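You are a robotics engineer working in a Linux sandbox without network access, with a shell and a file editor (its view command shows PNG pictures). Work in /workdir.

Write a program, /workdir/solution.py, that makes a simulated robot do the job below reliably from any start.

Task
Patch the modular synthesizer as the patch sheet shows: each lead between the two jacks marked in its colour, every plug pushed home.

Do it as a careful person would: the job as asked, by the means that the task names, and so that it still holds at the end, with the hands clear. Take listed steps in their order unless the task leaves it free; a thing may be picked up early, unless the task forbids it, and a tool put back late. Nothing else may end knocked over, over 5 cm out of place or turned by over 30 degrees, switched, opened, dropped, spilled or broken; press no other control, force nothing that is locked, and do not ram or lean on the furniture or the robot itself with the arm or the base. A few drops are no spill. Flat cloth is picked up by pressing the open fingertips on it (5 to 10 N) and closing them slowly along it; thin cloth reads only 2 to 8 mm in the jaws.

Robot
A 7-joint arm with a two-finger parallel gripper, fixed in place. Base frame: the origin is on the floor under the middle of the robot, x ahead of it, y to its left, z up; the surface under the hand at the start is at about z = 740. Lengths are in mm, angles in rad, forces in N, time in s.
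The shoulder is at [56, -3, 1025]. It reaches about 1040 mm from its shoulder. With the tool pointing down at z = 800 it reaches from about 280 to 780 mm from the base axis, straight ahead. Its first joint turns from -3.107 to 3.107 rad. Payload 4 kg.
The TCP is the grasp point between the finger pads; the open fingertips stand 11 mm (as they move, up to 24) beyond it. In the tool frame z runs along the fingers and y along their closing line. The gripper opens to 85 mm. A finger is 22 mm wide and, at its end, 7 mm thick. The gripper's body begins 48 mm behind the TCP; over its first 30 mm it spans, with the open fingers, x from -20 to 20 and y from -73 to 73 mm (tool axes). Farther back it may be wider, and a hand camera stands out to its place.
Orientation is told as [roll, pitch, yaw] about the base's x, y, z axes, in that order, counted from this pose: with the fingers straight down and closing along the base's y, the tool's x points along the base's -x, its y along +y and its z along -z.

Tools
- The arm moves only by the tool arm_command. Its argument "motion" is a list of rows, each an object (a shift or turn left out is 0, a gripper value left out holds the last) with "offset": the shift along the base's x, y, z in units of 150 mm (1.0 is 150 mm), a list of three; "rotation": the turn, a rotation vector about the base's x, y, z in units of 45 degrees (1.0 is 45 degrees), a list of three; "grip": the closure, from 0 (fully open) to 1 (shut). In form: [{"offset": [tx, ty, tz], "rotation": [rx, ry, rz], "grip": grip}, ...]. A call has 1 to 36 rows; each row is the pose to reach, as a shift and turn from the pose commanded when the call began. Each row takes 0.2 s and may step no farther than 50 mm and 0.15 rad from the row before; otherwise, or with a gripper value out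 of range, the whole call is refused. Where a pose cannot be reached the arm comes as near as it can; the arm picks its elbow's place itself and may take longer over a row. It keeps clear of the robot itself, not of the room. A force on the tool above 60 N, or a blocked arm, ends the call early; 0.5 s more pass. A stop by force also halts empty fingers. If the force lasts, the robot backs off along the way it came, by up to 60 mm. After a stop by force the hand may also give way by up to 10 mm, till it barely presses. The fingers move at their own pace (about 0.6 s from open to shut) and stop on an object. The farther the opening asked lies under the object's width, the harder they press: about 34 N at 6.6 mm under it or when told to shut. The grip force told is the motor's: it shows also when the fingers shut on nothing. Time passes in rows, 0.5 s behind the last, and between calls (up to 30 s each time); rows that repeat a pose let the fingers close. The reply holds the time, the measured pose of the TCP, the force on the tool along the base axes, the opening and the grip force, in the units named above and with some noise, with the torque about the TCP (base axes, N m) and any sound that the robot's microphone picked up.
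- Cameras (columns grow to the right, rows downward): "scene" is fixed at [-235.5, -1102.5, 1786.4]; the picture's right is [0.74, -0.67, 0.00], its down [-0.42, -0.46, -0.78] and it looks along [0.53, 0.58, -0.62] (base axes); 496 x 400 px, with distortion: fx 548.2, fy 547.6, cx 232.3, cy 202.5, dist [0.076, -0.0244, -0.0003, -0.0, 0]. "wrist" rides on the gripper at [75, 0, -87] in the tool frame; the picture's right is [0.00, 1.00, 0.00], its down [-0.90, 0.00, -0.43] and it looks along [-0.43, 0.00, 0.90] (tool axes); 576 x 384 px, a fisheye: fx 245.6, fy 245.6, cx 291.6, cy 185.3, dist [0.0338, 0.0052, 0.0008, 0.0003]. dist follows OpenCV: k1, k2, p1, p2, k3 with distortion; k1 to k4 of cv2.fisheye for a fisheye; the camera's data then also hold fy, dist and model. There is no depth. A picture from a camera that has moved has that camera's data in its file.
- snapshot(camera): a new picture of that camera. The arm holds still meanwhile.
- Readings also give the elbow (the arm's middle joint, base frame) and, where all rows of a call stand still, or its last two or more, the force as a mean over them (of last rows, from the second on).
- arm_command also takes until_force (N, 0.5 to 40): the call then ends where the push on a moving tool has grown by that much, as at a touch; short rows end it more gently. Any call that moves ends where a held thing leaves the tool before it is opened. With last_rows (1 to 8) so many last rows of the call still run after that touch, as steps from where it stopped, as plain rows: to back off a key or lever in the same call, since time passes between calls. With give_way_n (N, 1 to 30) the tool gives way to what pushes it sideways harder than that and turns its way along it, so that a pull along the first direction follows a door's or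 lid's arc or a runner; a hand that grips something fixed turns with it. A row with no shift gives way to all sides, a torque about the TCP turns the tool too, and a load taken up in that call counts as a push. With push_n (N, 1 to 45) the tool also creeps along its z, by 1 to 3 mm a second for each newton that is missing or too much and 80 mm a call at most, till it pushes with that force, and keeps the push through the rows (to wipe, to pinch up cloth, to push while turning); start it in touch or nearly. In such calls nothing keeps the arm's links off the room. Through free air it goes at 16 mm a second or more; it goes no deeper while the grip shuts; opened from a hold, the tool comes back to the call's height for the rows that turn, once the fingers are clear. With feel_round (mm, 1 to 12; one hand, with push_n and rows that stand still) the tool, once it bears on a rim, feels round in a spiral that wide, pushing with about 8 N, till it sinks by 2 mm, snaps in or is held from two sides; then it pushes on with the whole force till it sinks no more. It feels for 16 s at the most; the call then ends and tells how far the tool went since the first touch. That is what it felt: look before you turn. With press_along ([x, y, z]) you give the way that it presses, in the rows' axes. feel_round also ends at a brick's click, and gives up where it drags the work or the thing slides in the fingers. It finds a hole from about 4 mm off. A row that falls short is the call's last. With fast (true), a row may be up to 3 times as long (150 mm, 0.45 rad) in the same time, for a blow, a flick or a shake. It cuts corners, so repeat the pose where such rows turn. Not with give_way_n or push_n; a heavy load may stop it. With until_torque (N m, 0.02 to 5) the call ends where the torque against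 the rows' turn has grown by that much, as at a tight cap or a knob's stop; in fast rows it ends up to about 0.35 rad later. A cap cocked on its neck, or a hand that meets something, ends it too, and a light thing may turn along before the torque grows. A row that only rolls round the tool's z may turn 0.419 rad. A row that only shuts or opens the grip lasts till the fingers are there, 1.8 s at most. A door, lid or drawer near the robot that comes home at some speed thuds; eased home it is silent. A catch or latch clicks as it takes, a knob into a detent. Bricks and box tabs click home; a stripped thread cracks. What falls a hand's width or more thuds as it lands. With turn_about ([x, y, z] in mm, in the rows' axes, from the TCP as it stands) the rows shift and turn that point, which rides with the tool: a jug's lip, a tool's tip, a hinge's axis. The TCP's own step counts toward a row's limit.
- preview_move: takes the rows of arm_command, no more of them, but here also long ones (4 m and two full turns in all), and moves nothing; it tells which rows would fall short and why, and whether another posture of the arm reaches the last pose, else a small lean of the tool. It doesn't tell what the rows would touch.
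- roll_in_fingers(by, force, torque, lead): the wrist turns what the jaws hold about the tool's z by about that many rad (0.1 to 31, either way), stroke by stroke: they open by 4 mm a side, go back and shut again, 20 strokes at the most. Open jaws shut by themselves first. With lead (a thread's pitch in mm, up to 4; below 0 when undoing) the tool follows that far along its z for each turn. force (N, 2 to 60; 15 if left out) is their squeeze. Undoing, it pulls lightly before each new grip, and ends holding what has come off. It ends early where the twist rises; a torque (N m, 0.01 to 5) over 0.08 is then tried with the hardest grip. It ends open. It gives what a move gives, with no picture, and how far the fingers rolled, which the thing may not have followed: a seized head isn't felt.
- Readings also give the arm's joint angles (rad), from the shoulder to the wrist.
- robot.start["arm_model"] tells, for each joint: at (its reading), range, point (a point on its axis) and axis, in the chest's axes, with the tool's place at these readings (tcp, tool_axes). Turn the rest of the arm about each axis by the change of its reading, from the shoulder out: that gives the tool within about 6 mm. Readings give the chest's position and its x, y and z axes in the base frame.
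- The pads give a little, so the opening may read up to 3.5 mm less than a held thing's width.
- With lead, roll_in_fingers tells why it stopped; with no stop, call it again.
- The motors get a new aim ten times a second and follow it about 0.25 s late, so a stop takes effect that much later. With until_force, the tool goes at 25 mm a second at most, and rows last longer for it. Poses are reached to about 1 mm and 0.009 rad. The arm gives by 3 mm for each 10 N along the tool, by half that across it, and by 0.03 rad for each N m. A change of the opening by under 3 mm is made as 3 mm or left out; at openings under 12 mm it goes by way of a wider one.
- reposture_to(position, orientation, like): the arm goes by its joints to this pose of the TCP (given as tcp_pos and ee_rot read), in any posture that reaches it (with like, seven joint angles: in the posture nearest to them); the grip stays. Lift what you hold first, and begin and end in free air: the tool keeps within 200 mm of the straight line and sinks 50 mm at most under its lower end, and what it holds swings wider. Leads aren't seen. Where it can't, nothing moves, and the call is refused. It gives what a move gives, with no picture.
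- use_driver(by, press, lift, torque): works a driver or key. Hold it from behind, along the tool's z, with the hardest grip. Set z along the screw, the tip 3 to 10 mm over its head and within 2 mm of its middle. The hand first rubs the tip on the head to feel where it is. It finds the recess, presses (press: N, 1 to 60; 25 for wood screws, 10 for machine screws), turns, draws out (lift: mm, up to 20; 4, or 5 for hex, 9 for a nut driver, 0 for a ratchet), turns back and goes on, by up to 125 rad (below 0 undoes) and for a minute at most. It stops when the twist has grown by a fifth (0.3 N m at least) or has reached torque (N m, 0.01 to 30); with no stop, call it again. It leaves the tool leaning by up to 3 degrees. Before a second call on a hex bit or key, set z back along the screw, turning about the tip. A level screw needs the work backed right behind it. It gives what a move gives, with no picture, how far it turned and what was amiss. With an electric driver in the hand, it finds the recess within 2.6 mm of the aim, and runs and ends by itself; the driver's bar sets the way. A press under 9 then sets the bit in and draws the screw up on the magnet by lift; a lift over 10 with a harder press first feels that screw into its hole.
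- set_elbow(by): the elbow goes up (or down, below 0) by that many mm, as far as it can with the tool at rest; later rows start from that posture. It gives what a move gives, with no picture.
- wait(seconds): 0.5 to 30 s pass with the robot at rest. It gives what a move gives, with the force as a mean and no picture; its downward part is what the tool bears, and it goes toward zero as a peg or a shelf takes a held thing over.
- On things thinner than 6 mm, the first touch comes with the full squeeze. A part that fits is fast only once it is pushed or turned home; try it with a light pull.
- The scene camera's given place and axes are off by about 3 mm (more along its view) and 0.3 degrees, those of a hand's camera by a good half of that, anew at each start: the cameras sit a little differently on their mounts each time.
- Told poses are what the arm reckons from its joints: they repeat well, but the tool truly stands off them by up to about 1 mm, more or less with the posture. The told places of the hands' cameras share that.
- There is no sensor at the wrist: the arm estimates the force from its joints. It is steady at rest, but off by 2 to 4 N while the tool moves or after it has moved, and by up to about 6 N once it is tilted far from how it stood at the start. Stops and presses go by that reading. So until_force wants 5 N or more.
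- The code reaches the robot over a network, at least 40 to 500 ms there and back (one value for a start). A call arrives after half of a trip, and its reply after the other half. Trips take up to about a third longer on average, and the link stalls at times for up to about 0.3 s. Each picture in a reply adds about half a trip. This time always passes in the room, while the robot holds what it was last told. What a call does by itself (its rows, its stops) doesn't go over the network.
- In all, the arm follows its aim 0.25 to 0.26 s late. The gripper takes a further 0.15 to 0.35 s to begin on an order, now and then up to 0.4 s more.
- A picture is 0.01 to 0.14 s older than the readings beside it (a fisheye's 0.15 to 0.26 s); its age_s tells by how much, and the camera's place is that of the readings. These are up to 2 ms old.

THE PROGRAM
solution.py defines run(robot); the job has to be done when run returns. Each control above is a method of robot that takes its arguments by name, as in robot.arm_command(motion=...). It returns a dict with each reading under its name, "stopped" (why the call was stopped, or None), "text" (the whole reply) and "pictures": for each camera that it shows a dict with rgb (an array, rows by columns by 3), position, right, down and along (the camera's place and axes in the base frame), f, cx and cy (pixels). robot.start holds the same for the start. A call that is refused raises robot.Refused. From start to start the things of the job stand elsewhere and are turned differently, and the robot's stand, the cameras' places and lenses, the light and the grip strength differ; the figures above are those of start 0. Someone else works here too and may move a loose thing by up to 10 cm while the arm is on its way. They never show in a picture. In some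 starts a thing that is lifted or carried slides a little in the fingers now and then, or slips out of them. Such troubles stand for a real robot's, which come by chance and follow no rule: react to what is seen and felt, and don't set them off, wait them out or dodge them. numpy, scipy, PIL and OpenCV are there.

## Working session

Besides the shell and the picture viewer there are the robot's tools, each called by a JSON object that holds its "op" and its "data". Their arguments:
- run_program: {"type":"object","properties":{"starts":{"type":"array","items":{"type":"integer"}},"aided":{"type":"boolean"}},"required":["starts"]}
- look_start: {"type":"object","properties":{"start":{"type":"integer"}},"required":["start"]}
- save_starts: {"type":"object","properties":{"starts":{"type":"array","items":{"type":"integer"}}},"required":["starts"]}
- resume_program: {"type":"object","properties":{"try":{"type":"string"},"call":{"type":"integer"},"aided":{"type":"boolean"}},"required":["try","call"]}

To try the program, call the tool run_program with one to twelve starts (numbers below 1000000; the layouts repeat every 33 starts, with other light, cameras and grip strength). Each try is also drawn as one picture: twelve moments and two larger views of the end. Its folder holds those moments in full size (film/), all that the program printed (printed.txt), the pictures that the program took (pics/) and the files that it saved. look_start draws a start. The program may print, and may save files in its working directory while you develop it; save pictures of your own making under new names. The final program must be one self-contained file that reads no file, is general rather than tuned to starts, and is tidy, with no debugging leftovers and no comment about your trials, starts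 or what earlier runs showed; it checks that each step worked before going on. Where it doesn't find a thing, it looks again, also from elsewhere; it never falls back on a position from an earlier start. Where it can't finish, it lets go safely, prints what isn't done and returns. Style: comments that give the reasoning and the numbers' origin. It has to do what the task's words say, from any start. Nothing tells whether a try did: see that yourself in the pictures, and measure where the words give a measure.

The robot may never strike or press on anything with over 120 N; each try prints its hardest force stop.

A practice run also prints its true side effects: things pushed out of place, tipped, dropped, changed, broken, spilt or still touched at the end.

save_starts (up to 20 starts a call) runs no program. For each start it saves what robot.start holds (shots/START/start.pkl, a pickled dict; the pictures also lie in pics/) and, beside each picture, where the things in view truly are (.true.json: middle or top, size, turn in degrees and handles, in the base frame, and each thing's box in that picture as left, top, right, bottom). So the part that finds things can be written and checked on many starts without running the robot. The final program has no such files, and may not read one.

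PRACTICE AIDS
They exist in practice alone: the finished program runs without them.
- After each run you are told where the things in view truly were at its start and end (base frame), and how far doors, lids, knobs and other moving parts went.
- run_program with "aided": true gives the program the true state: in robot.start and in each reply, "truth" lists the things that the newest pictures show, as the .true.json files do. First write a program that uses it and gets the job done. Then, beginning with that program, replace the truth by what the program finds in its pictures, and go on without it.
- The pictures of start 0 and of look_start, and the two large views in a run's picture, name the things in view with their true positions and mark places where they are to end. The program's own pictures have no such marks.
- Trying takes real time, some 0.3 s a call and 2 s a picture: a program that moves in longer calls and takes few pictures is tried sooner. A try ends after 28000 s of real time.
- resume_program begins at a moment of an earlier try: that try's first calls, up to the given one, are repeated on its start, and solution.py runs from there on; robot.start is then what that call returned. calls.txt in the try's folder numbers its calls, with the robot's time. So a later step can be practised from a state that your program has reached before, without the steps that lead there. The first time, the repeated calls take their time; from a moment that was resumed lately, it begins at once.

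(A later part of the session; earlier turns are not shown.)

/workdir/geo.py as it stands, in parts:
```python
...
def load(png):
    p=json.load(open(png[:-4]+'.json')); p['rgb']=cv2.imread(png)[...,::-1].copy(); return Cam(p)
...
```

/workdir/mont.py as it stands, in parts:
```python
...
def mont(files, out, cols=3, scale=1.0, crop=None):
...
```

```bash
cd /workdir; ls; ls src runs; nproc; free -g; cat src/a1_head.py src/a2_hand.py src/b_view.py
```

```text
base.py
cases.pkl
fit2.py
fitpanel.py
geo.py
lib.py
mont.py
panel.npy
panelx.npy
pics
runs
shots
solution.py
src
start0
t1.py
v
runs:
003_start0
004_start26
005_start26
006_start26
006_start59
007_start26
008_start0
008_start1
008_start11
008_start14
008_start16
008_start3
008_start5
008_start8

src:
a1_head.py
a2_hand.py
b_view.py
c_case.py
e_arm.py
2
               total        used        free      shared  buff/cache   available
Mem:               3           0           3           0           0           3
Swap:              0           0           0
import numpy as np
import cv2
from scipy.optimize import least_squares, linear_sum_assignment
from scipy.spatial.transform import Rotation

UP = np.array([0.0, 0.0, 1.0])
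rad = np.radians

# ---- Dimensions (mm), measured in rectified hand-camera pictures ----------
TABLE_Z, BOARD_Z = 740.0, 748.0
PIN, BARREL, BOOT = 14.0, 28.0, 8.0     # a plug's three parts, from its tip
PLUG_R = 5.5
LEAD = 400.0                            # cable between the two plugs
# Five 64 mm modules; the 15 jacks zigzag between two rows. Jack k (-7..7) is
# k pitches right of the panel's middle, odd ones in the upper row.
JACKS = range(-7, 8)
PITCH = 64.0 / 3
LOW_Z, HIGH_Z, KNOB_Z, CASE_TOP = 810.5, 844.5, 778.0, 885.2
OUTPUT_JACKS = (-7, -6, -5, -2, 0, 1, 4, 7)     # these sit on black labels
CASE_HALF, CASE_DEPTH = 171.0, 150.0


def unit(heading):
    return np.array([np.cos(heading), np.sin(heading), 0.0])


def wrap(angle):
    return (angle + np.pi) % (2 * np.pi) - np.pi


def jack_z(k):
    return HIGH_Z if k % 2 else LOW_Z


def blur(image, sigma, sigma_y=0):
    return cv2.GaussianBlur(image, (0, 0), sigma, sigmaY=sigma_y)


def sample(image, xy, border=cv2.BORDER_CONSTANT):
    """Bilinear look-up at an array of points whose last axis is (x, y)."""
    xy = np.asarray(xy, np.float32)
    flat = xy.reshape(-1, 2)
    count = len(flat)
    grid = np.resize(flat, (-(-count // 1024), 1024, 2))   # remap limits its sides
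    values = cv2.remap(image, grid, None, cv2.INTER_LINEAR, borderMode=border)
    depth = image.shape[2:]
    return values.reshape((-1,) + depth)[:count].reshape(xy.shape[:-1] + depth)


# ---- The hand's shape (tool frame) ------------------------------------------
CAMERA_AT = np.array([75.0, 0.0, -87.0])
CAMERA_AXES = np.array([[0, 1, 0], [-0.9026, 0, -0.4305], [-0.4305, 0, 0.9026]]).T
FINGERTIP = 24.5        # beyond the TCP, at openings under 30 mm


def finger_parts(opening):
    """Corners of the convex parts of both fingers and the palm.

    The outlines are those of a parallel linkage with 57 mm links, checked
    against the hand's own image in its camera."""
    gap = opening / 2
    swing = np.arcsin((gap - 4.6) / 57.1)
    tip = FINGERTIP - 57.1 * (1 - np.cos(swing))
    elbow = (30.6 + 31.8 * np.cos(0.59 - swing), -83 + 31.8 * np.sin(0.59 - swing))
    outlines = [
        (11.0, [(gap, tip), (gap + 7, tip), (gap + 12, tip - 13), (gap + 13, tip - 44), (gap, tip - 38)]),
        (13.5, [(gap + 3, tip - 42), (gap + 14, tip - 38), (gap + 31, tip - 46), (gap + 31, tip - 57),
                (gap + 3, tip - 51)]),
        (13.5, [(gap + 21, tip - 54), (gap + 31, tip - 46), (elbow[0] + 6, elbow[1] + 4),
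                (elbow[0] + 6, elbow[1] - 6), (elbow[0] - 6, elbow[1] - 6)]),
        (19.5, [(gap + 2, tip - 40), (gap + 14, tip - 40), (19, -76), (6, -76)]),
        (19.5, [(0, -48), (20, -48), (elbow[0], elbow[1]), (37, -92), (0, -92)])]
    return [np.array([(x, side * y, z) for x in (-half, half) for y, z in outline])
            for half, outline in outlines for side in (-1, 1)]


# ---- Pictures ---------------------------------------------------------------
class View:
    """One picture with its lens model and a mask of the pixels that show the room."""

    def __init__(self, picture, opening=85.0):
        self.rgb = np.asarray(picture["rgb"], np.float32)
        self.pos = np.array(picture["position"], float)
        axes = np.array([picture["right"], picture["down"], picture["along"]], float).T
        u, _, vt = np.linalg.svd(axes)
        self.axes = u @ vt
        self.focal = np.array([picture["f"], picture.get("fy", picture["f"])])
        self.centre = np.array([picture["cx"], picture["cy"]])
        self.fisheye = picture.get("model") == "fisheye"
        # The scene lens's tangential terms stay under 0.2 px and are left out.
        dist = np.array(picture.get("dist", np.zeros(5)), float)
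        self.radial = dist[:4] if self.fisheye else np.array([dist[0], dist[1], dist[4], 0])
        self.grey = np.log(self.rgb.mean(2) + 12)
        rows, cols = self.grey.shape
        self.grid = np.dstack(np.meshgrid(np.arange(cols), np.arange(rows))).astype(float)
        self.clear = np.ones((rows, cols), np.uint8)
        if self.fisheye:
            self.clear[np.linalg.norm(self.grid - self.centre, axis=2) > 1.1 * self.focal[0]] = 0
            self.tool_axes = self.axes @ CAMERA_AXES.T
            self.tcp = self.pos - self.tool_axes @ CAMERA_AT
            for corners in finger_parts(opening):
                outline = self.pixel(self.tcp + corners @ self.tool_axes.T)
                cv2.fillConvexPoly(self.clear, cv2.convexHull(outline.round().astype(np.int32)), 0)
            self.clear = cv2.erode(self.clear, np.ones((7, 7), np.uint8))

    def _stretch(self, r):
        k, r2 = self.radial, r * r
        return 1 + r2 * (k[0] + r2 * (k[1] + r2 * (k[2] + r2 * k[3])))

    def pixel(self, points):
        q = (np.asarray(points, float) - self.pos) @ self.axes
        side = np.hypot(q[..., 0], q[..., 1]) + 1e-9
        angle = np.arctan2(side, q[..., 2])
        r = angle if self.fisheye else np.tan(np.minimum(angle, 0.9))
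        return self.centre + self.focal * q[..., :2] * (r * self._stretch(r) / side)[..., None]

    def ray(self, pixels):
        flat = (np.asarray(pixels, float) - self.centre) / self.focal
        seen = np.linalg.norm(flat, axis=-1) + 1e-9
        r = seen
        for _ in range(6):
            r = seen / self._stretch(r)
        angle = r if self.fisheye else np.arctan(r)
        q = np.concatenate([flat * (np.sin(angle) / seen)[..., None], np.cos(angle)[..., None]], -1)
        return q @ self.axes.T

    def on_level(self, pixels, z):
        ray = self.ray(pixels)
        return self.pos + ray * ((z - self.pos[2]) / np.minimum(ray[..., 2], -1e-3))[..., None]

    def sees(self, points):
        return sample(self.clear, self.pixel(points)) > 0
```

```bash
cd /workdir; cat src/c_case.py src/e_arm.py; cat lib.py mont.py; sed -n '/^def run/,$p' solution.py
```

```text
# ---- Finding the synthesizer --------------------------------------------------
class Upright:
    """Frame of an upright or leaning face: u to the right, d out of it, v up along it."""

    def __init__(self, x, y, heading, lean=0.0):
        self.xy, self.heading, self.lean = np.array([x, y]), heading, lean
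        self.inward = unit(heading)
        self.right = unit(heading - np.pi / 2)
        slope = np.cos(lean) * UP + np.sin(lean) * self.inward
        self.axes = np.array([self.right, np.cross(self.right, slope), slope])
        # v counts so that it equals the height z on an upright face.
        self.origin = np.array([x, y, TABLE_Z]) - TABLE_Z * slope

    def point(self, u, d, v):
        return self.origin + np.stack(np.broadcast_arrays(u, d, v), -1) @ self.axes

    def local(self, points):
        return (np.asarray(points) - self.origin) @ self.axes.T

    def jack(self, k):
        return self.point(k * PITCH, 0, jack_z(k))


class Drawing:
    """A flat print as relative brightness, two pixels to the millimetre."""

    def __init__(self, half_width, bottom, top, shade):
        self.left, self.top = -half_width, top
        self.image = np.full((round(2 * (top - bottom)), round(4 * half_width)), shade, np.float32)
        self.u, self.v = np.meshgrid(self.left + (np.arange(self.image.shape[1]) + 0.5) / 2,
                                     top - (np.arange(self.image.shape[0]) + 0.5) / 2)

    def _paint(self, inside, shade):
        cover = np.clip(0.5 + 2 * inside, 0, 1)
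        self.image += (cover * (shade - self.image)).astype(np.float32)

    def box(self, u, v, half_width, half_height, shade):
        self._paint(np.minimum(half_width - abs(self.u - u), half_height - abs(self.v - v)), shade)

    def disc(self, u, v, radius, shade):
        self._paint(radius - np.hypot(self.u - u, self.v - v), shade)

    def index(self, u, v):
        return np.stack([2 * (u - self.left) - 0.5, 2 * (self.top - v) - 0.5], -1)


def draw_panel():
    """The front panel; lettering is drawn as bars of its mean shade."""
    panel = Drawing(CASE_HALF, 745, CASE_TOP + 8, 0.45)
    panel.box(0, 815, 160, CASE_TOP - 815, 0.22)
    for module, title in enumerate((22, 22, 22, 19, 22)):
        u, shade = 64 * (module - 2), 0.82 if module % 2 else 1.0
        panel.box(u, 816.6, 31.7, 64.2, shade)
        panel.box(u, 871.3, title, 2.7 if module < 3 else 3.7, 0.62 * shade)
        for side in (-15, 15):
            panel.disc(u + side, KNOB_Z, 10, 0.2)
    for k in JACKS:
        u, z = k * PITCH, jack_z(k)
        if k in OUTPUT_JACKS:
            panel.box(u, z + 4.1, 10.3, 13.4, 0.24)
        panel.box(u, z + 12.2, 9, 2.2, 0.5 if k in OUTPUT_JACKS else 0.6)
        panel.disc(u, z, 5.4, 0.75)
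        panel.disc(u, z, 2.7, 0.2)
    return panel


def sweep(view, drawing, headings, distances, lean=0.0, cell=4.0):
    """Best match of a drawing that stands on the table, as (correlation, frame).

    For every heading and distance from the base, the picture is laid onto that
    plane and the drawing is slid along it."""
    focal, size = view.focal[0], 900
    lens = np.array([[focal, 0, size / 2], [0, focal, size / 2], [0, 0, 1]])
    x, y = np.meshgrid(np.arange(size), np.arange(size))
    where = view.pixel(view.pos + np.dstack([x, y, np.ones_like(x)]) @ (view.axes @ np.linalg.inv(lens)).T)
    clear = view.clear.astype(np.float32)
    detail = blur(view.grey, 0.8) - blur(view.grey * clear, 9) / (blur(clear, 9) + 1e-3)
    pinhole = sample(detail * clear, where)
    small = cv2.resize(np.log(blur(drawing.image, cell)), None, fx=0.5 / cell, fy=0.5 / cell,
                       interpolation=cv2.INTER_AREA)
    small -= blur(small, 5)
    span, best = 700.0, (-1.0, None)
    for heading in headings:
        for distance in distances:
            face = Upright(*(distance * unit(heading))[:2], heading, lean)
            corner = face.point(-span + cell / 2, 0, drawing.top - cell / 2)
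            to_picture = lens @ view.axes.T @ np.column_stack(
                [cell * face.axes[0], -cell * face.axes[2], corner - view.pos])
            if face.local(view.pos)[1] < 20:
                continue
            strip = cv2.warpPerspective(pinhole, to_picture, (int(2 * span / cell), len(small)),
                                        flags=cv2.INTER_LINEAR | cv2.WARP_INVERSE_MAP)
            strip[:, to_picture[2, 0] * np.arange(strip.shape[1]) + to_picture[2, 2] < 20] = 0
            strip[::2] += 0.02      # keeps the correlation of blank stretches near zero
            scores = cv2.matchTemplate(strip, small, cv2.TM_CCOEFF_NORMED)[0]
            at = int(scores.argmax())
            if scores[at] > best[0]:
                middle = face.point(-span + at * cell - drawing.left, 0, TABLE_Z)
                best = (float(scores[at]), Upright(middle[0], middle[1], heading, lean))
    return best


def align(view, drawing, face, half_width, bottom, top, usable=None, blurs=(3.0, 1.5, 0.7)):
    """Refine a face's place from one picture; returns (correlation, frame).

    A free shift in height takes up the error of the camera's mounting."""
    rays = view.ray(view.grid)
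    state = np.zeros(4)

    def moved(p):
        return Upright(*(face.xy + p[0] * face.right[:2] + p[1] * face.inward[:2]),
                       face.heading + p[2] / 150, face.lean)

    def hits(p, rays):
        frame = moved(p)
        eye, along = frame.local(view.pos + p[3] * UP), rays @ frame.axes.T
        reach = -eye[1] / np.minimum(along[..., 1], -1e-3)
        return eye[0] + reach * along[..., 0], eye[2] + reach * along[..., 2]

    score = 0.0
    for sigma in blurs:
        u, v = hits(state, rays)
        inside = (abs(u) < half_width) & (v > bottom) & (v < top) & (view.clear > 0)
        if usable is not None:
            inside &= usable
        if inside.sum() < 600:
            return 0.0, face
        # Blur the drawing as the lens and our own smoothing blur the picture.
        spread = np.hypot(sigma, 0.8)
        steps = [np.median(np.hypot(*np.gradient(c))[inside]) for c in (u, v)]
        model = blur(np.log(blur(drawing.image, 1.6 * steps[0], 1.6 * steps[1])),
                     2 * sigma * steps[0], 2 * sigma * steps[1])
        thin = slice(None, None, max(1, int(inside.sum() * spread / 6000)))
        seen, used = blur(view.grey, sigma)[inside][thin], rays[inside][thin]
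        a, b = u[inside][thin] / half_width, (v[inside][thin] - bottom) / (top - bottom)
        light = np.linalg.qr(np.column_stack([a ** i * b ** j for i in range(5) for j in range(2)]))[0]
        seen = seen - light @ (light.T @ seen)

        def expected(p):
            shade = sample(model, drawing.index(*hits(p, used)), cv2.BORDER_REPLICATE)
            return shade - light @ (light.T @ shade)

        def misfit(p):
            shade = expected(p)
            gain = max(shade @ seen / (shade @ shade + 1e-9), 0.3)
            return np.append(seen - gain * shade, 0.05 * p[3])

        def slopes(p):
            return np.column_stack([misfit(p + h) - misfit(p - h) for h in 0.25 * np.eye(4)]) / 0.5

        state = least_squares(misfit, state, slopes, loss="soft_l1", f_scale=0.1, max_nfev=12, xtol=1e-3).x
        score = float(np.corrcoef(expected(state), seen)[0, 1])
    align.state = state
    return score, moved(state)


PANEL = draw_panel()


# ---- Moving the arm -------------------------------------------------------------
HAND_DOWN = np.diag([-1.0, 1.0, -1.0])      # the tool's axes where ee_rot reads zero
WRIST_BACK = 309.5                          # TCP to wrist centre, from the arm's model


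class Trouble(Exception):
    """A step did not go as planned; the caller makes the hand safe and tries anew."""


class Pose:
    """The hand, told by the middle of its fingertips.

    The fingers close across `heading`, and the camera is on that side. `tilt`
    leans the wrist back from it; `roll` leans the wrist to the right."""

    def __init__(self, tips, heading, tilt=0.0, roll=0.0):
        self.tips, self.heading, self.tilt, self.roll = np.array(tips, float), heading, tilt, roll
        self.axes = Rotation.from_euler("ZXY", [heading, roll, -tilt]).as_matrix() @ np.diag([1.0, -1, -1])
        self.tcp = self.tips - FINGERTIP * self.axes[:, 2]
        self.wrist = self.tcp - WRIST_BACK * self.axes[:, 2]

    @classmethod
    def of_tool(cls, tcp, axes):
        heading, roll, lift = Rotation.from_matrix(axes @ np.diag([1.0, -1, -1])).as_euler("ZXY")
        return cls(tcp + FINGERTIP * axes[:, 2], heading, -lift, roll)

    @classmethod
    def placing(cls, tool_point, target, heading, tilt=0.0, roll=0.0):
        """The pose that brings a point of the tool frame to `target`."""
        pose = cls(np.zeros(3), heading, tilt, roll)
        return pose.shifted(target - pose.point(tool_point))

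    def point(self, tool_points):
        return self.tcp + np.asarray(tool_points) @ self.axes.T

    def shifted(self, by):
        return Pose(self.tips + by, self.heading, self.tilt, self.roll)

    def at_height(self, z):
        return self.shifted((z - self.tips[2]) * UP)


class Arm:
    def __init__(self, robot):
        self.robot = robot
        self.opening = 85.0
        self._read(robot.start)
        self.aim = self.pose
        model = robot.start["arm_model"]
        self.shoulder = np.array(robot.start["chest position"]) + [*model["point"][0][:2], 0]

    def _read(self, reply):
        self.reply = reply
        axes = Rotation.from_euler("xyz", reply["ee_rot"]).as_matrix() @ HAND_DOWN
        self.pose = Pose.of_tool(np.array(reply["tcp_pos"], float), axes)
        self.force = np.array(reply["force"], float)
        self.width = reply["grip_width"]
        self.heard = " ".join(line for line in reply["text"].splitlines() if line.startswith("heard"))

    def bearing(self, point):
        return np.arctan2(*(np.asarray(point) - self.shoulder)[1::-1])

    def twist(self, pose):
        """About how far the last joint is turned from its middle at this pose."""
        return wrap(pose.heading - self.bearing(pose.wrist))

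    def reaches(self, pose):
        # Links of 421 and 314 mm span 243 to 735 mm within the elbow's range;
        # the last joint ends at 175 degrees. Each bound keeps a margin.
        span = np.linalg.norm(pose.wrist - self.shoulder)
        return 256 < span < 724 and abs(self.twist(pose)) < rad(160)

    def route(self, waypoints, step):
        """Poses at most `step` mm and 0.12 rad apart; the last joint never wraps round."""
        def numbers(pose):
            return np.array([*pose.tips, self.bearing(pose.wrist) + self.twist(pose), pose.tilt, pose.roll])

        poses, last = [], numbers(self.aim)
        for waypoint in waypoints:
            change = numbers(waypoint) - last
            turn = np.abs(change[3:]).sum()
            count = int(max(1, np.ceil((np.linalg.norm(change[:3]) + FINGERTIP * turn) / step), np.ceil(turn / 0.12)))
            poses += [Pose(p[:3], *p[3:]) for p in last + np.outer(np.arange(1, count + 1) / count, change)]
            last = last + change
        return poses

    def move(self, *waypoints, step=45.0, opening=None, hold=0, **options):
        """Go through the waypoints; returns why the robot stopped early, if an option let it."""
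        if opening is not None:
            self.opening = opening
        poses = self.route(waypoints or [self.aim], step)
        poses += poses[-1:] * hold
        while poses:
            rows, start = [], self.aim
            while poses and len(rows) < 36:
                turn = Rotation.from_matrix(poses[0].axes @ start.axes.T).as_rotvec()
                if np.linalg.norm(turn) > 2.8:      # a rotation vector jumps at half a turn
                    break
                self.aim = poses.pop(0)
                rows.append({"offset": ((self.aim.tcp - start.tcp) / 150).tolist(),
                             "rotation": (turn / (np.pi / 4)).tolist(), "grip": 1 - self.opening / 85})
            self._read(self.robot.arm_command(motion=rows, **options))
            stopped = self.reply["stopped"]
            short = np.linalg.norm(self.pose.tips - self.aim.tips) > 12
            if stopped or short or "push_n" in options:
                self.aim = self.pose
            if stopped and ("limit" in stopped or "blocked" in stopped or not options):
                raise Trouble(stopped)
            if stopped or "push_n" in options:
                return stopped
            if short:
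                raise Trouble("the arm fell short of its aim")
        return None

    def unwind(self, pose):
        """Go by the joints to `pose`, elbow up and the last joint near its middle."""
        bearing = self.bearing(pose.wrist)
        like = [-bearing, 0.4, 0.0, 1.5, 0.0, 1.2, -self.twist(pose)]
        orientation = Rotation.from_matrix(pose.axes @ HAND_DOWN).as_euler("xyz")
        self._read(self.robot.reposture_to(position=pose.tcp.tolist(), orientation=orientation.tolist(),
                                           like=[float(angle) for angle in like]))
        self.aim = self.pose

    def look(self, camera="wrist"):
        view = View(self.robot.snapshot(camera=camera)["pictures"][camera], self.width)
        if view.fisheye:
            # At rest in free air, the hand is where it was told to be: renew the
            # book-keeping of the commanded pose, which each stop blurs a little.
            self.aim = self.pose = Pose.of_tool(view.tcp, view.tool_axes)
        return view


import glob,pickle,json,time,os
exec(''.join(open(f).read() for f in sorted(glob.glob('/workdir/src/*.py'))))
def loadpic(png):
    p=json.load(open(png[:-4]+'.json')); p['rgb']=cv2.imread(png)[...,::-1].copy(); return p
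def save(f,im): cv2.imwrite(f,np.ascontiguousarray(np.clip(im,0,255).astype(np.uint8)[...,::-1]) if im.ndim==3 else np.clip(im,0,255).astype(np.uint8))
from mont import mont
np.set_printoptions(suppress=True,precision=2,linewidth=200)
import sys, cv2, numpy as np
def mont(files, out, cols=3, scale=1.0, crop=None):
    ims=[]
    for f in files:
        im=cv2.imread(f) if isinstance(f,str) else f
        if crop: im=im[crop[1]:crop[3],crop[0]:crop[2]]
        im=cv2.resize(im,None,fx=scale,fy=scale,interpolation=cv2.INTER_CUBIC)
        ims.append(im)
    h=max(i.shape[0] for i in ims); w=max(i.shape[1] for i in ims)
    rows=(len(ims)+cols-1)//cols
    M=np.zeros((rows*h,cols*w,3),np.uint8)
    for k,i in enumerate(ims):
        M[k//cols*h:k//cols*h+i.shape[0],k%cols*w:k%cols*w+i.shape[1]]=i
    cv2.imwrite(out,M)
if __name__=='__main__':
    mont(sys.argv[4:],sys.argv[1],int(sys.argv[2]),float(sys.argv[3]))
def run(robot):
    arm=Arm(robot)
    v=View(robot.start['pictures']['scene'])
    sc,f=sweep(v,PANEL,rad(np.arange(-75,76,3)),np.arange(330,850,5))
    s2,f=align(v,PANEL,f,165,792,886,blurs=(1.5,.7))
    s3,f=align(View(robot.start['pictures']['wrist']),PANEL,f,165,792,886,blurs=(1.5,.7))
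    P=[t for t in robot.start['truth'] if 'plug' in t['name']]
    arm.unwind(Pose(f.point(0,90,1040),f.heading,0))
    def q(s): print(s,arm.reply['joint angles'],(arm.pose.tips-arm.aim.tips).round(1),round(arm.twist(arm.pose),2),round(arm.bearing(arm.pose.wrist),2))
    q('unwound')
    def first(c): return next(p for p in c if arm.reaches(p))
    arm.move(first(Pose(f.point(0,d,900),f.heading,rad(t)) for t,d in ((30,110),(25,110),(22,100),(18,100),(15,90))),hold=2,opening=24); v=arm.look(); q('look')
    s,f=align(v,PANEL,f,165,792,886); print(s,f.xy,f.heading,align.state,np.degrees(arm.aim.tilt))
    arm.move(first(Pose(f.point(-260,60,920),f.heading,rad(t)) for t in (15,10,5,0)),hold=2); arm.look()
    t=[t for t in P if t['name'].startswith('yellow')][0]
    arm.move(Pose(np.array(t['centre'])*[1,1,0]+[0,0,900],rad(t['yaw']+90),rad(10)),Pose(np.array(t['centre'])*[1,1,0]+[0,0,800],rad(t['yaw']+90),rad(10)),hold=2); arm.look()
    arm.move(arm.aim.at_height(920),first(Pose(f.point(u,60,920),f.heading,rad(15)) for u in (290,250,200)),hold=2); arm.look(); q('right')
    t=[t for t in P if t['name'].startswith('blue')][0]
    arm.move(Pose(np.array(t['centre'])*[1,1,0]+[0,0,900],rad(t['yaw']+90),rad(10)),Pose(np.array(t['centre'])*[1,1,0]+[0,0,800],rad(t['yaw']+90),rad(10)),hold=2); arm.look()
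    c=f.point(414,-170,930)
    h=[f.heading-rad(a) for a in (15,25,35,45)]
    arm.move(arm.aim.at_height(920),first(Pose(c*[1,1,0]-200*unit(a)+[0,0,930],a,rad(65)) for a in h),hold=2); arm.look(); q('sheet')
```

```bash
cd /workdir; ls runs/008_start0/pics; cat runs/008_start0/printed.txt; cat runs/008_start0/calls.txt | head -40; python3 - <<'E'
from lib import *
for s in (0,1):
    fs=sorted(glob.glob(f'runs/008_start{s}/pics/*wrist.png'))
    print(fs)
    mont(fs[-6:],f'v/s{s}.png',3,1.0)
E
```

```text
000_scene.json
000_scene.png
000_wrist.json
000_wrist.png
004_wrist.json
004_wrist.png
007_wrist.json
007_wrist.png
009_wrist.json
009_wrist.png
012_wrist.json
012_wrist.png
014_wrist.json
014_wrist.png
017_wrist.json
017_wrist.png
unwound [-0.375, 0.12, -0.047, 1.669, 0.005, 1.347, 0.344] [0. 0. 0.] 0.35 -0.33
look [-0.548, 0.033, 0.056, 2.421, -0.674, 0.414, 1.213] [0. 0. 0.] 0.62 -0.6
0.9422013116999078 [ 490.21714687 -113.87104622] 0.02106039433121842 [-0.2935777   1.75175914 -0.14530397 -1.22979197] 24.94742152618545
right [-0.991, 0.545, -0.052, 1.501, -0.234, 0.955, 1.089] [0. 0. 0.] 0.97 -0.95
sheet [-1.993, 1.185, -1.264, 1.916, -0.979, -0.054, 2.246] [0. 0. 0.] 1.04 -1.28
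1 10.6 s reposture_to
2 12.9 s arm_command
3 13.0 s snapshot
4 16.3 s arm_command
5 16.3 s snapshot
6 18.5 s arm_command
7 18.6 s snapshot
8 23.0 s arm_command
9 23.1 s snapshot
10 25.1 s arm_command
11 25.1 s snapshot
12 28.9 s arm_command
13 29.0 s snapshot
['runs/008_start0/pics/000_wrist.png', 'runs/008_start0/pics/004_wrist.png', 'runs/008_start0/pics/007_wrist.png', 'runs/008_start0/pics/009_wrist.png', 'runs/008_start0/pics/012_wrist.png', 'runs/008_start0/pics/014_wrist.png', 'runs/008_start0/pics/017_wrist.png']
['runs/008_start1/pics/000_wrist.png', 'runs/008_start1/pics/004_wrist.png', 'runs/008_start1/pics/006_wrist.png', 'runs/008_start1/pics/009_wrist.png', 'runs/008_start1/pics/011_wrist.png', 'runs/008_start1/pics/014_wrist.png', 'runs/008_start1/pics/016_wrist.png']
```

View /workdir/v/s0.png

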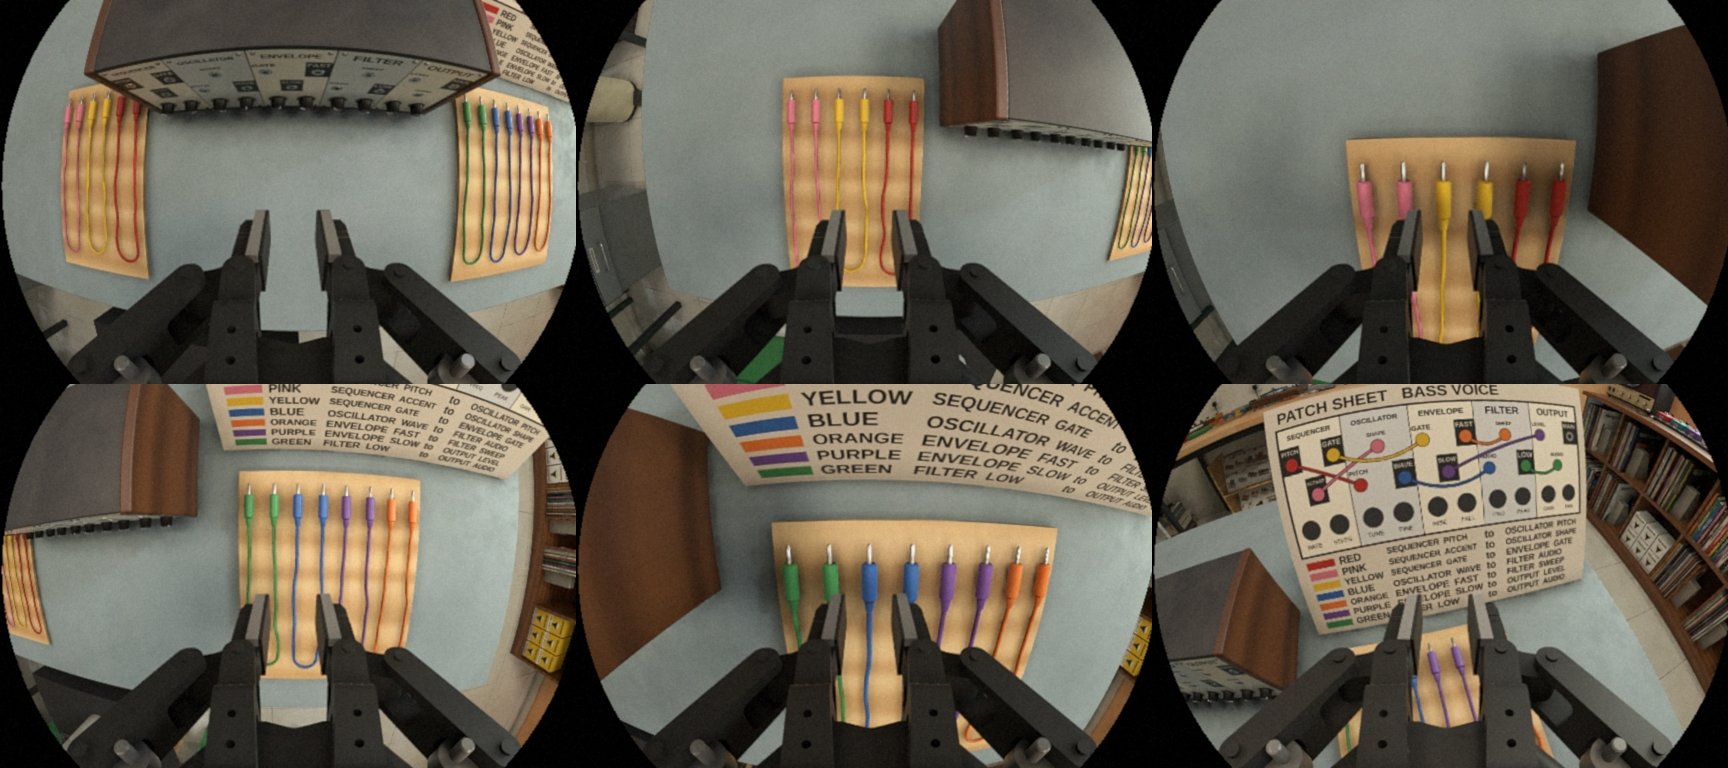

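```bash
cd /workdir; python3 - <<'E'
from lib import *
L=[]
for s in (1,3,5,8,11,14,16):
    fs=sorted(glob.glob(f'runs/008_start{s}/pics/*wrist.png'))
    fs=fs[1:]
    sel=[fs[i] if i<len(fs) else fs[-1] for i in (0,1,3,5)]
    L+=sel
mont(L,'v/s.png',4,0.8)
E
```

```text
(no output)
```

View /workdir/v/s.png

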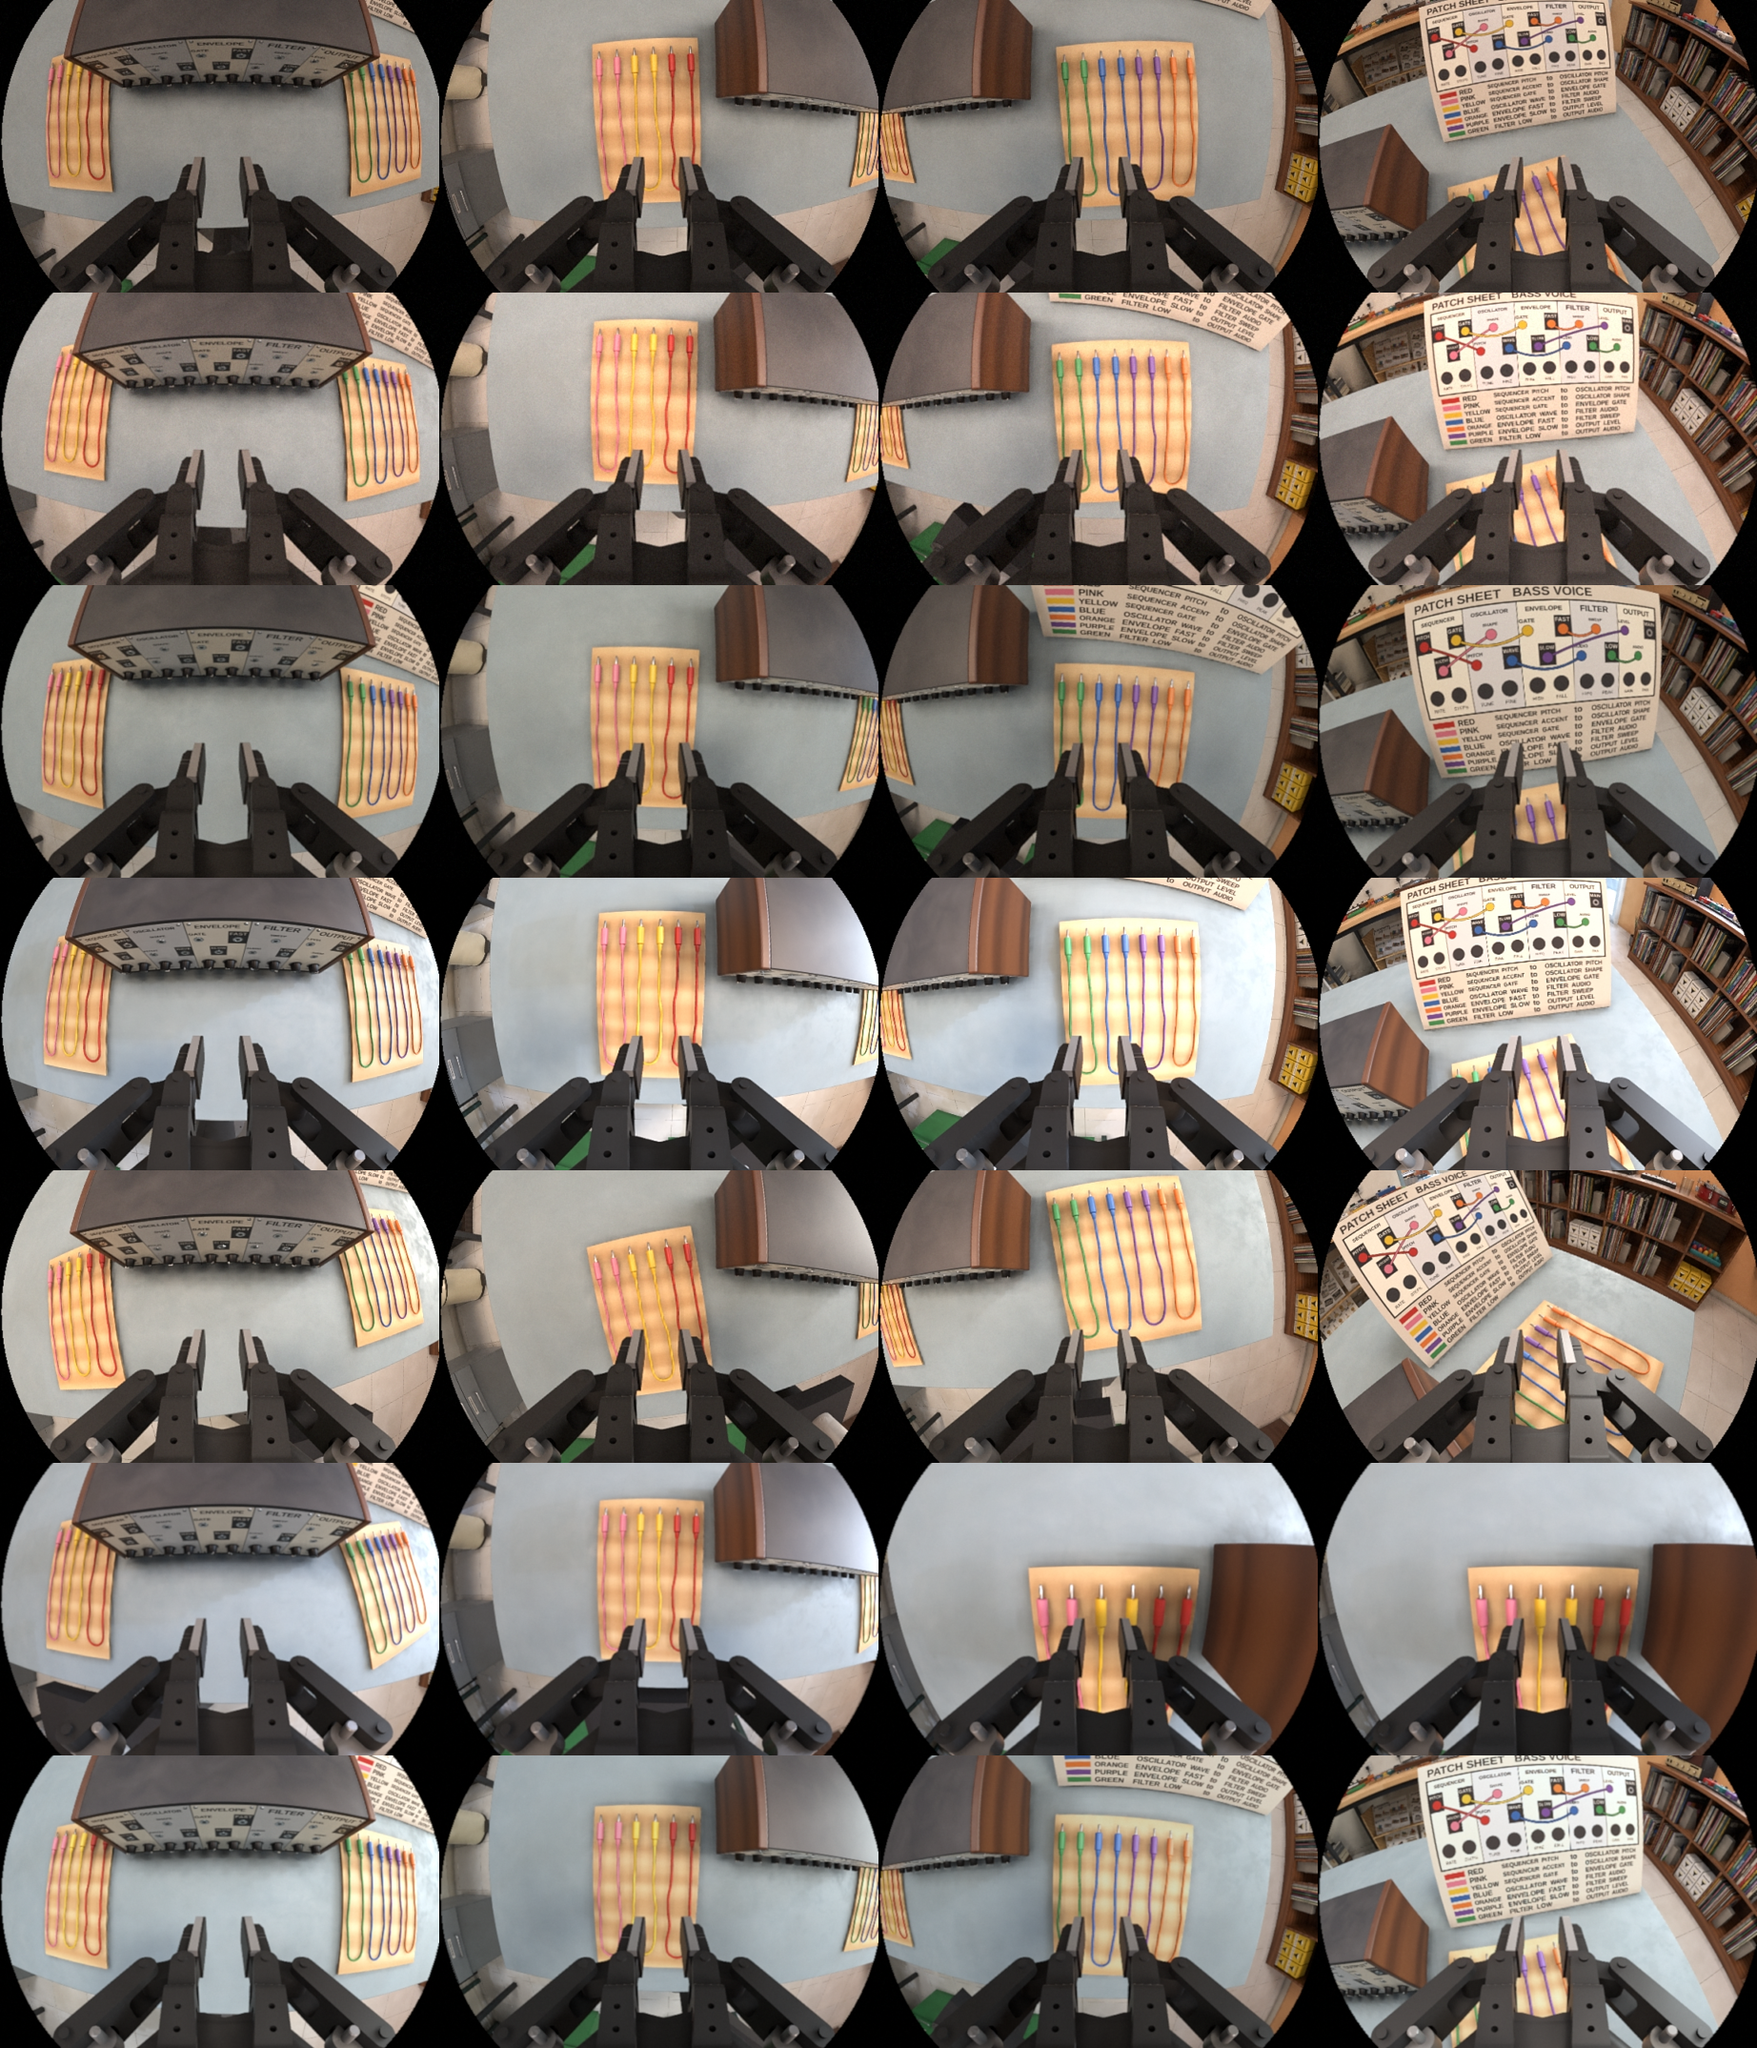

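```bash
cd /workdir; python3 - <<'E'
from lib import *
t=json.load(open('shots/8/pics/000_scene.true.json')); print(type(t)); 
T=t if isinstance(t,list) else t[list(t)[0]]
for x in T: print(x)
print(open('runs/008_start8/pics/007_wrist.json').read() if os.path.exists('runs/008_start8/pics/007_wrist.json') else os.listdir('runs/008_start8/pics'))
E
ls runs/008_start8 runs/008_start8/pics
```

```text
<class 'dict'>
runs/008_start8:
calls.txt
film
film.png
pics
printed.txt
solution.py

runs/008_start8/pics:
000_scene.json
000_scene.png
000_wrist.json
000_wrist.png
004_wrist.json
004_wrist.png
007_wrist.json
007_wrist.png
009_wrist.json
009_wrist.png
012_wrist.json
012_wrist.png
014_wrist.json
014_wrist.png
017_wrist.json
017_wrist.pngTraceback (most recent call last):
  File "<stdin>", line 4, in <module>
TypeError: 'float' object is not iterable
```

```bash
cd /workdir; python3 - <<'E'
from lib import *
t=json.load(open('shots/8/pics/000_scene.true.json')); print({k:(v if not isinstance(v,list) else len(v)) for k,v in t.items()})
for k,v in t.items():
    if isinstance(v,list):
        for x in v: print(str(x)[:230])
print(open('runs/008_start8/pics/007_wrist.json').read()[:900])
E
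```

```text
{'time_s': 0.0, 'things': 16}
{'name': 'red synthesizer lead', 'centre': [487.0, -194.0, 750.0], 'corners': [[545.0, -274.0, 753.0], [566.0, -252.0, 753.0], [432.0, -123.0, 750.0], [415.0, -139.0, 750.0]], 'top_z': 753.0, 'box': [123, 295, 235, 347]}
{'name': 'red mini jack plug', 'centre': [584.0, -270.0, 753.0], 'size': [11.0, 11.0, 50.0], 'yaw': -135.0, 'tilt': 90, 'foot_top_z': [748.0, 759.0], 'box': [99, 294, 125, 306]}
{'name': 'red mini jack plug', 'centre': [563.0, -291.0, 753.0], 'size': [11.0, 11.0, 50.0], 'yaw': -135.0, 'tilt': 90, 'foot_top_z': [748.0, 759.0], 'box': [114, 286, 138, 297]}
{'name': 'orange synthesizer lead', 'centre': [28.0, -662.0, 750.0], 'corners': [[91.0, -737.0, 753.0], [111.0, -715.0, 753.0], [-26.0, -596.0, 750.0], [-42.0, -616.0, 750.0]], 'top_z': 753.0, 'box': [309, 186, 386, 203]}
{'name': 'orange mini jack plug', 'centre': [130.0, -731.0, 753.0], 'size': [11.0, 11.0, 50.0], 'yaw': -131.0, 'tilt': 90, 'foot_top_z': [748.0, 759.0], 'box': [289, 185, 309, 191]}
{'name': 'orange mini jack plug', 'centre': [110.0, -754.0, 753.0], 'size': [11.0, 11.0, 50.0], 'yaw': -131.0, 'tilt': 90, 'foot_top_z': [748.0, 759.0], 'box': [294, 182, 314, 187]}
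{'name': 'blue synthesizer lead', 'centre': [104.0, -574.0, 750.0], 'corners': [[167.0, -650.0, 753.0], [187.0, -628.0, 753.0], [45.0, -506.0, 750.0], [30.0, -520.0, 750.0]], 'top_z': 753.0, 'box': [288, 199, 374, 220]}
{'name': 'blue mini jack plug', 'centre': [206.0, -644.0, 753.0], 'size': [11.0, 11.0, 50.0], 'yaw': -131.0, 'tilt': 90, 'foot_top_z': [748.0, 759.0], 'box': [272, 198, 289, 205]}
{'name': 'blue mini jack plug', 'centre': [186.0, -667.0, 753.0], 'size': [11.0, 11.0, 50.0], 'yaw': -131.0, 'tilt': 90, 'foot_top_z': [748.0, 759.0], 'box': [274, 195, 294, 201]}
{'name': 'purple synthesizer lead', 'centre': [66.0, -618.0, 750.0], 'corners': [[129.0, -694.0, 753.0], [149.0, -671.0, 753.0], [12.0, -553.0, 750.0], [-4.0, -573.0, 750.0]], 'top_z': 753.0, 'box': [298, 192, 379, 212]}
{'name': 'purple mini jack plug', 'centre': [168.0, -688.0, 753.0], 'size': [11.0, 11.0, 50.0], 'yaw': -131.0, 'tilt': 90, 'foot_top_z': [748.0, 759.0], 'box': [279, 192, 299, 197]}
{'name': 'purple mini jack plug', 'centre': [148.0, -710.0, 753.0], 'size': [11.0, 11.0, 50.0], 'yaw': -131.0, 'tilt': 90, 'foot_top_z': [748.0, 759.0], 'box': [285, 188, 304, 194]}
{'name': 'yellow synthesizer lead', 'centre': [528.0, -153.0, 750.0], 'corners': [[586.0, -233.0, 753.0], [607.0, -211.0, 753.0], [478.0, -84.0, 750.0], [461.0, -103.0, 750.0]], 'top_z': 753.0, 'box': [94, 311, 206, 369]}
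{'name': 'yellow mini jack plug', 'centre': [625.0, -229.0, 753.0], 'size': [11.0, 11.0, 50.0], 'yaw': -135.0, 'tilt': 90, 'foot_top_z': [748.0, 759.0], 'box': [70, 310, 96, 324]}
{'name': 'yellow mini jack plug', 'centre': [604.0, -250.0, 753.0], 'size': [11.0, 11.0, 50.0], 'yaw': -135.0, 'tilt': 90, 'foot_top_z': [748.0, 759.0], 'box': [85, 302, 111, 315]}
{'name': 'green synthesizer lead', 'centre': [142.0, -531.0, 750.0], 'corners': [[206.0, -607.0, 753.0], [225.0, -584.0, 753.0], [84.0, -467.0, 750.0], [67.0, -487.0, 750.0]], 'top_z': 753.0, 'box': [278, 207, 364, 229]}
{"position": [543.4, -198.1, 1047.5], "right": [-0.6918, -0.7221, -0.0034], "down": [-0.7112, 0.6806, 0.1759], "along": [-0.1247, 0.1241, -0.9844], "f": 245.6, "cx": 291.6, "cy": 185.3, "fy": 245.6, "dist": [0.0338, 0.0052, 0.0008, 0.0003], "model": "fisheye", "age_s": 0.248}
```

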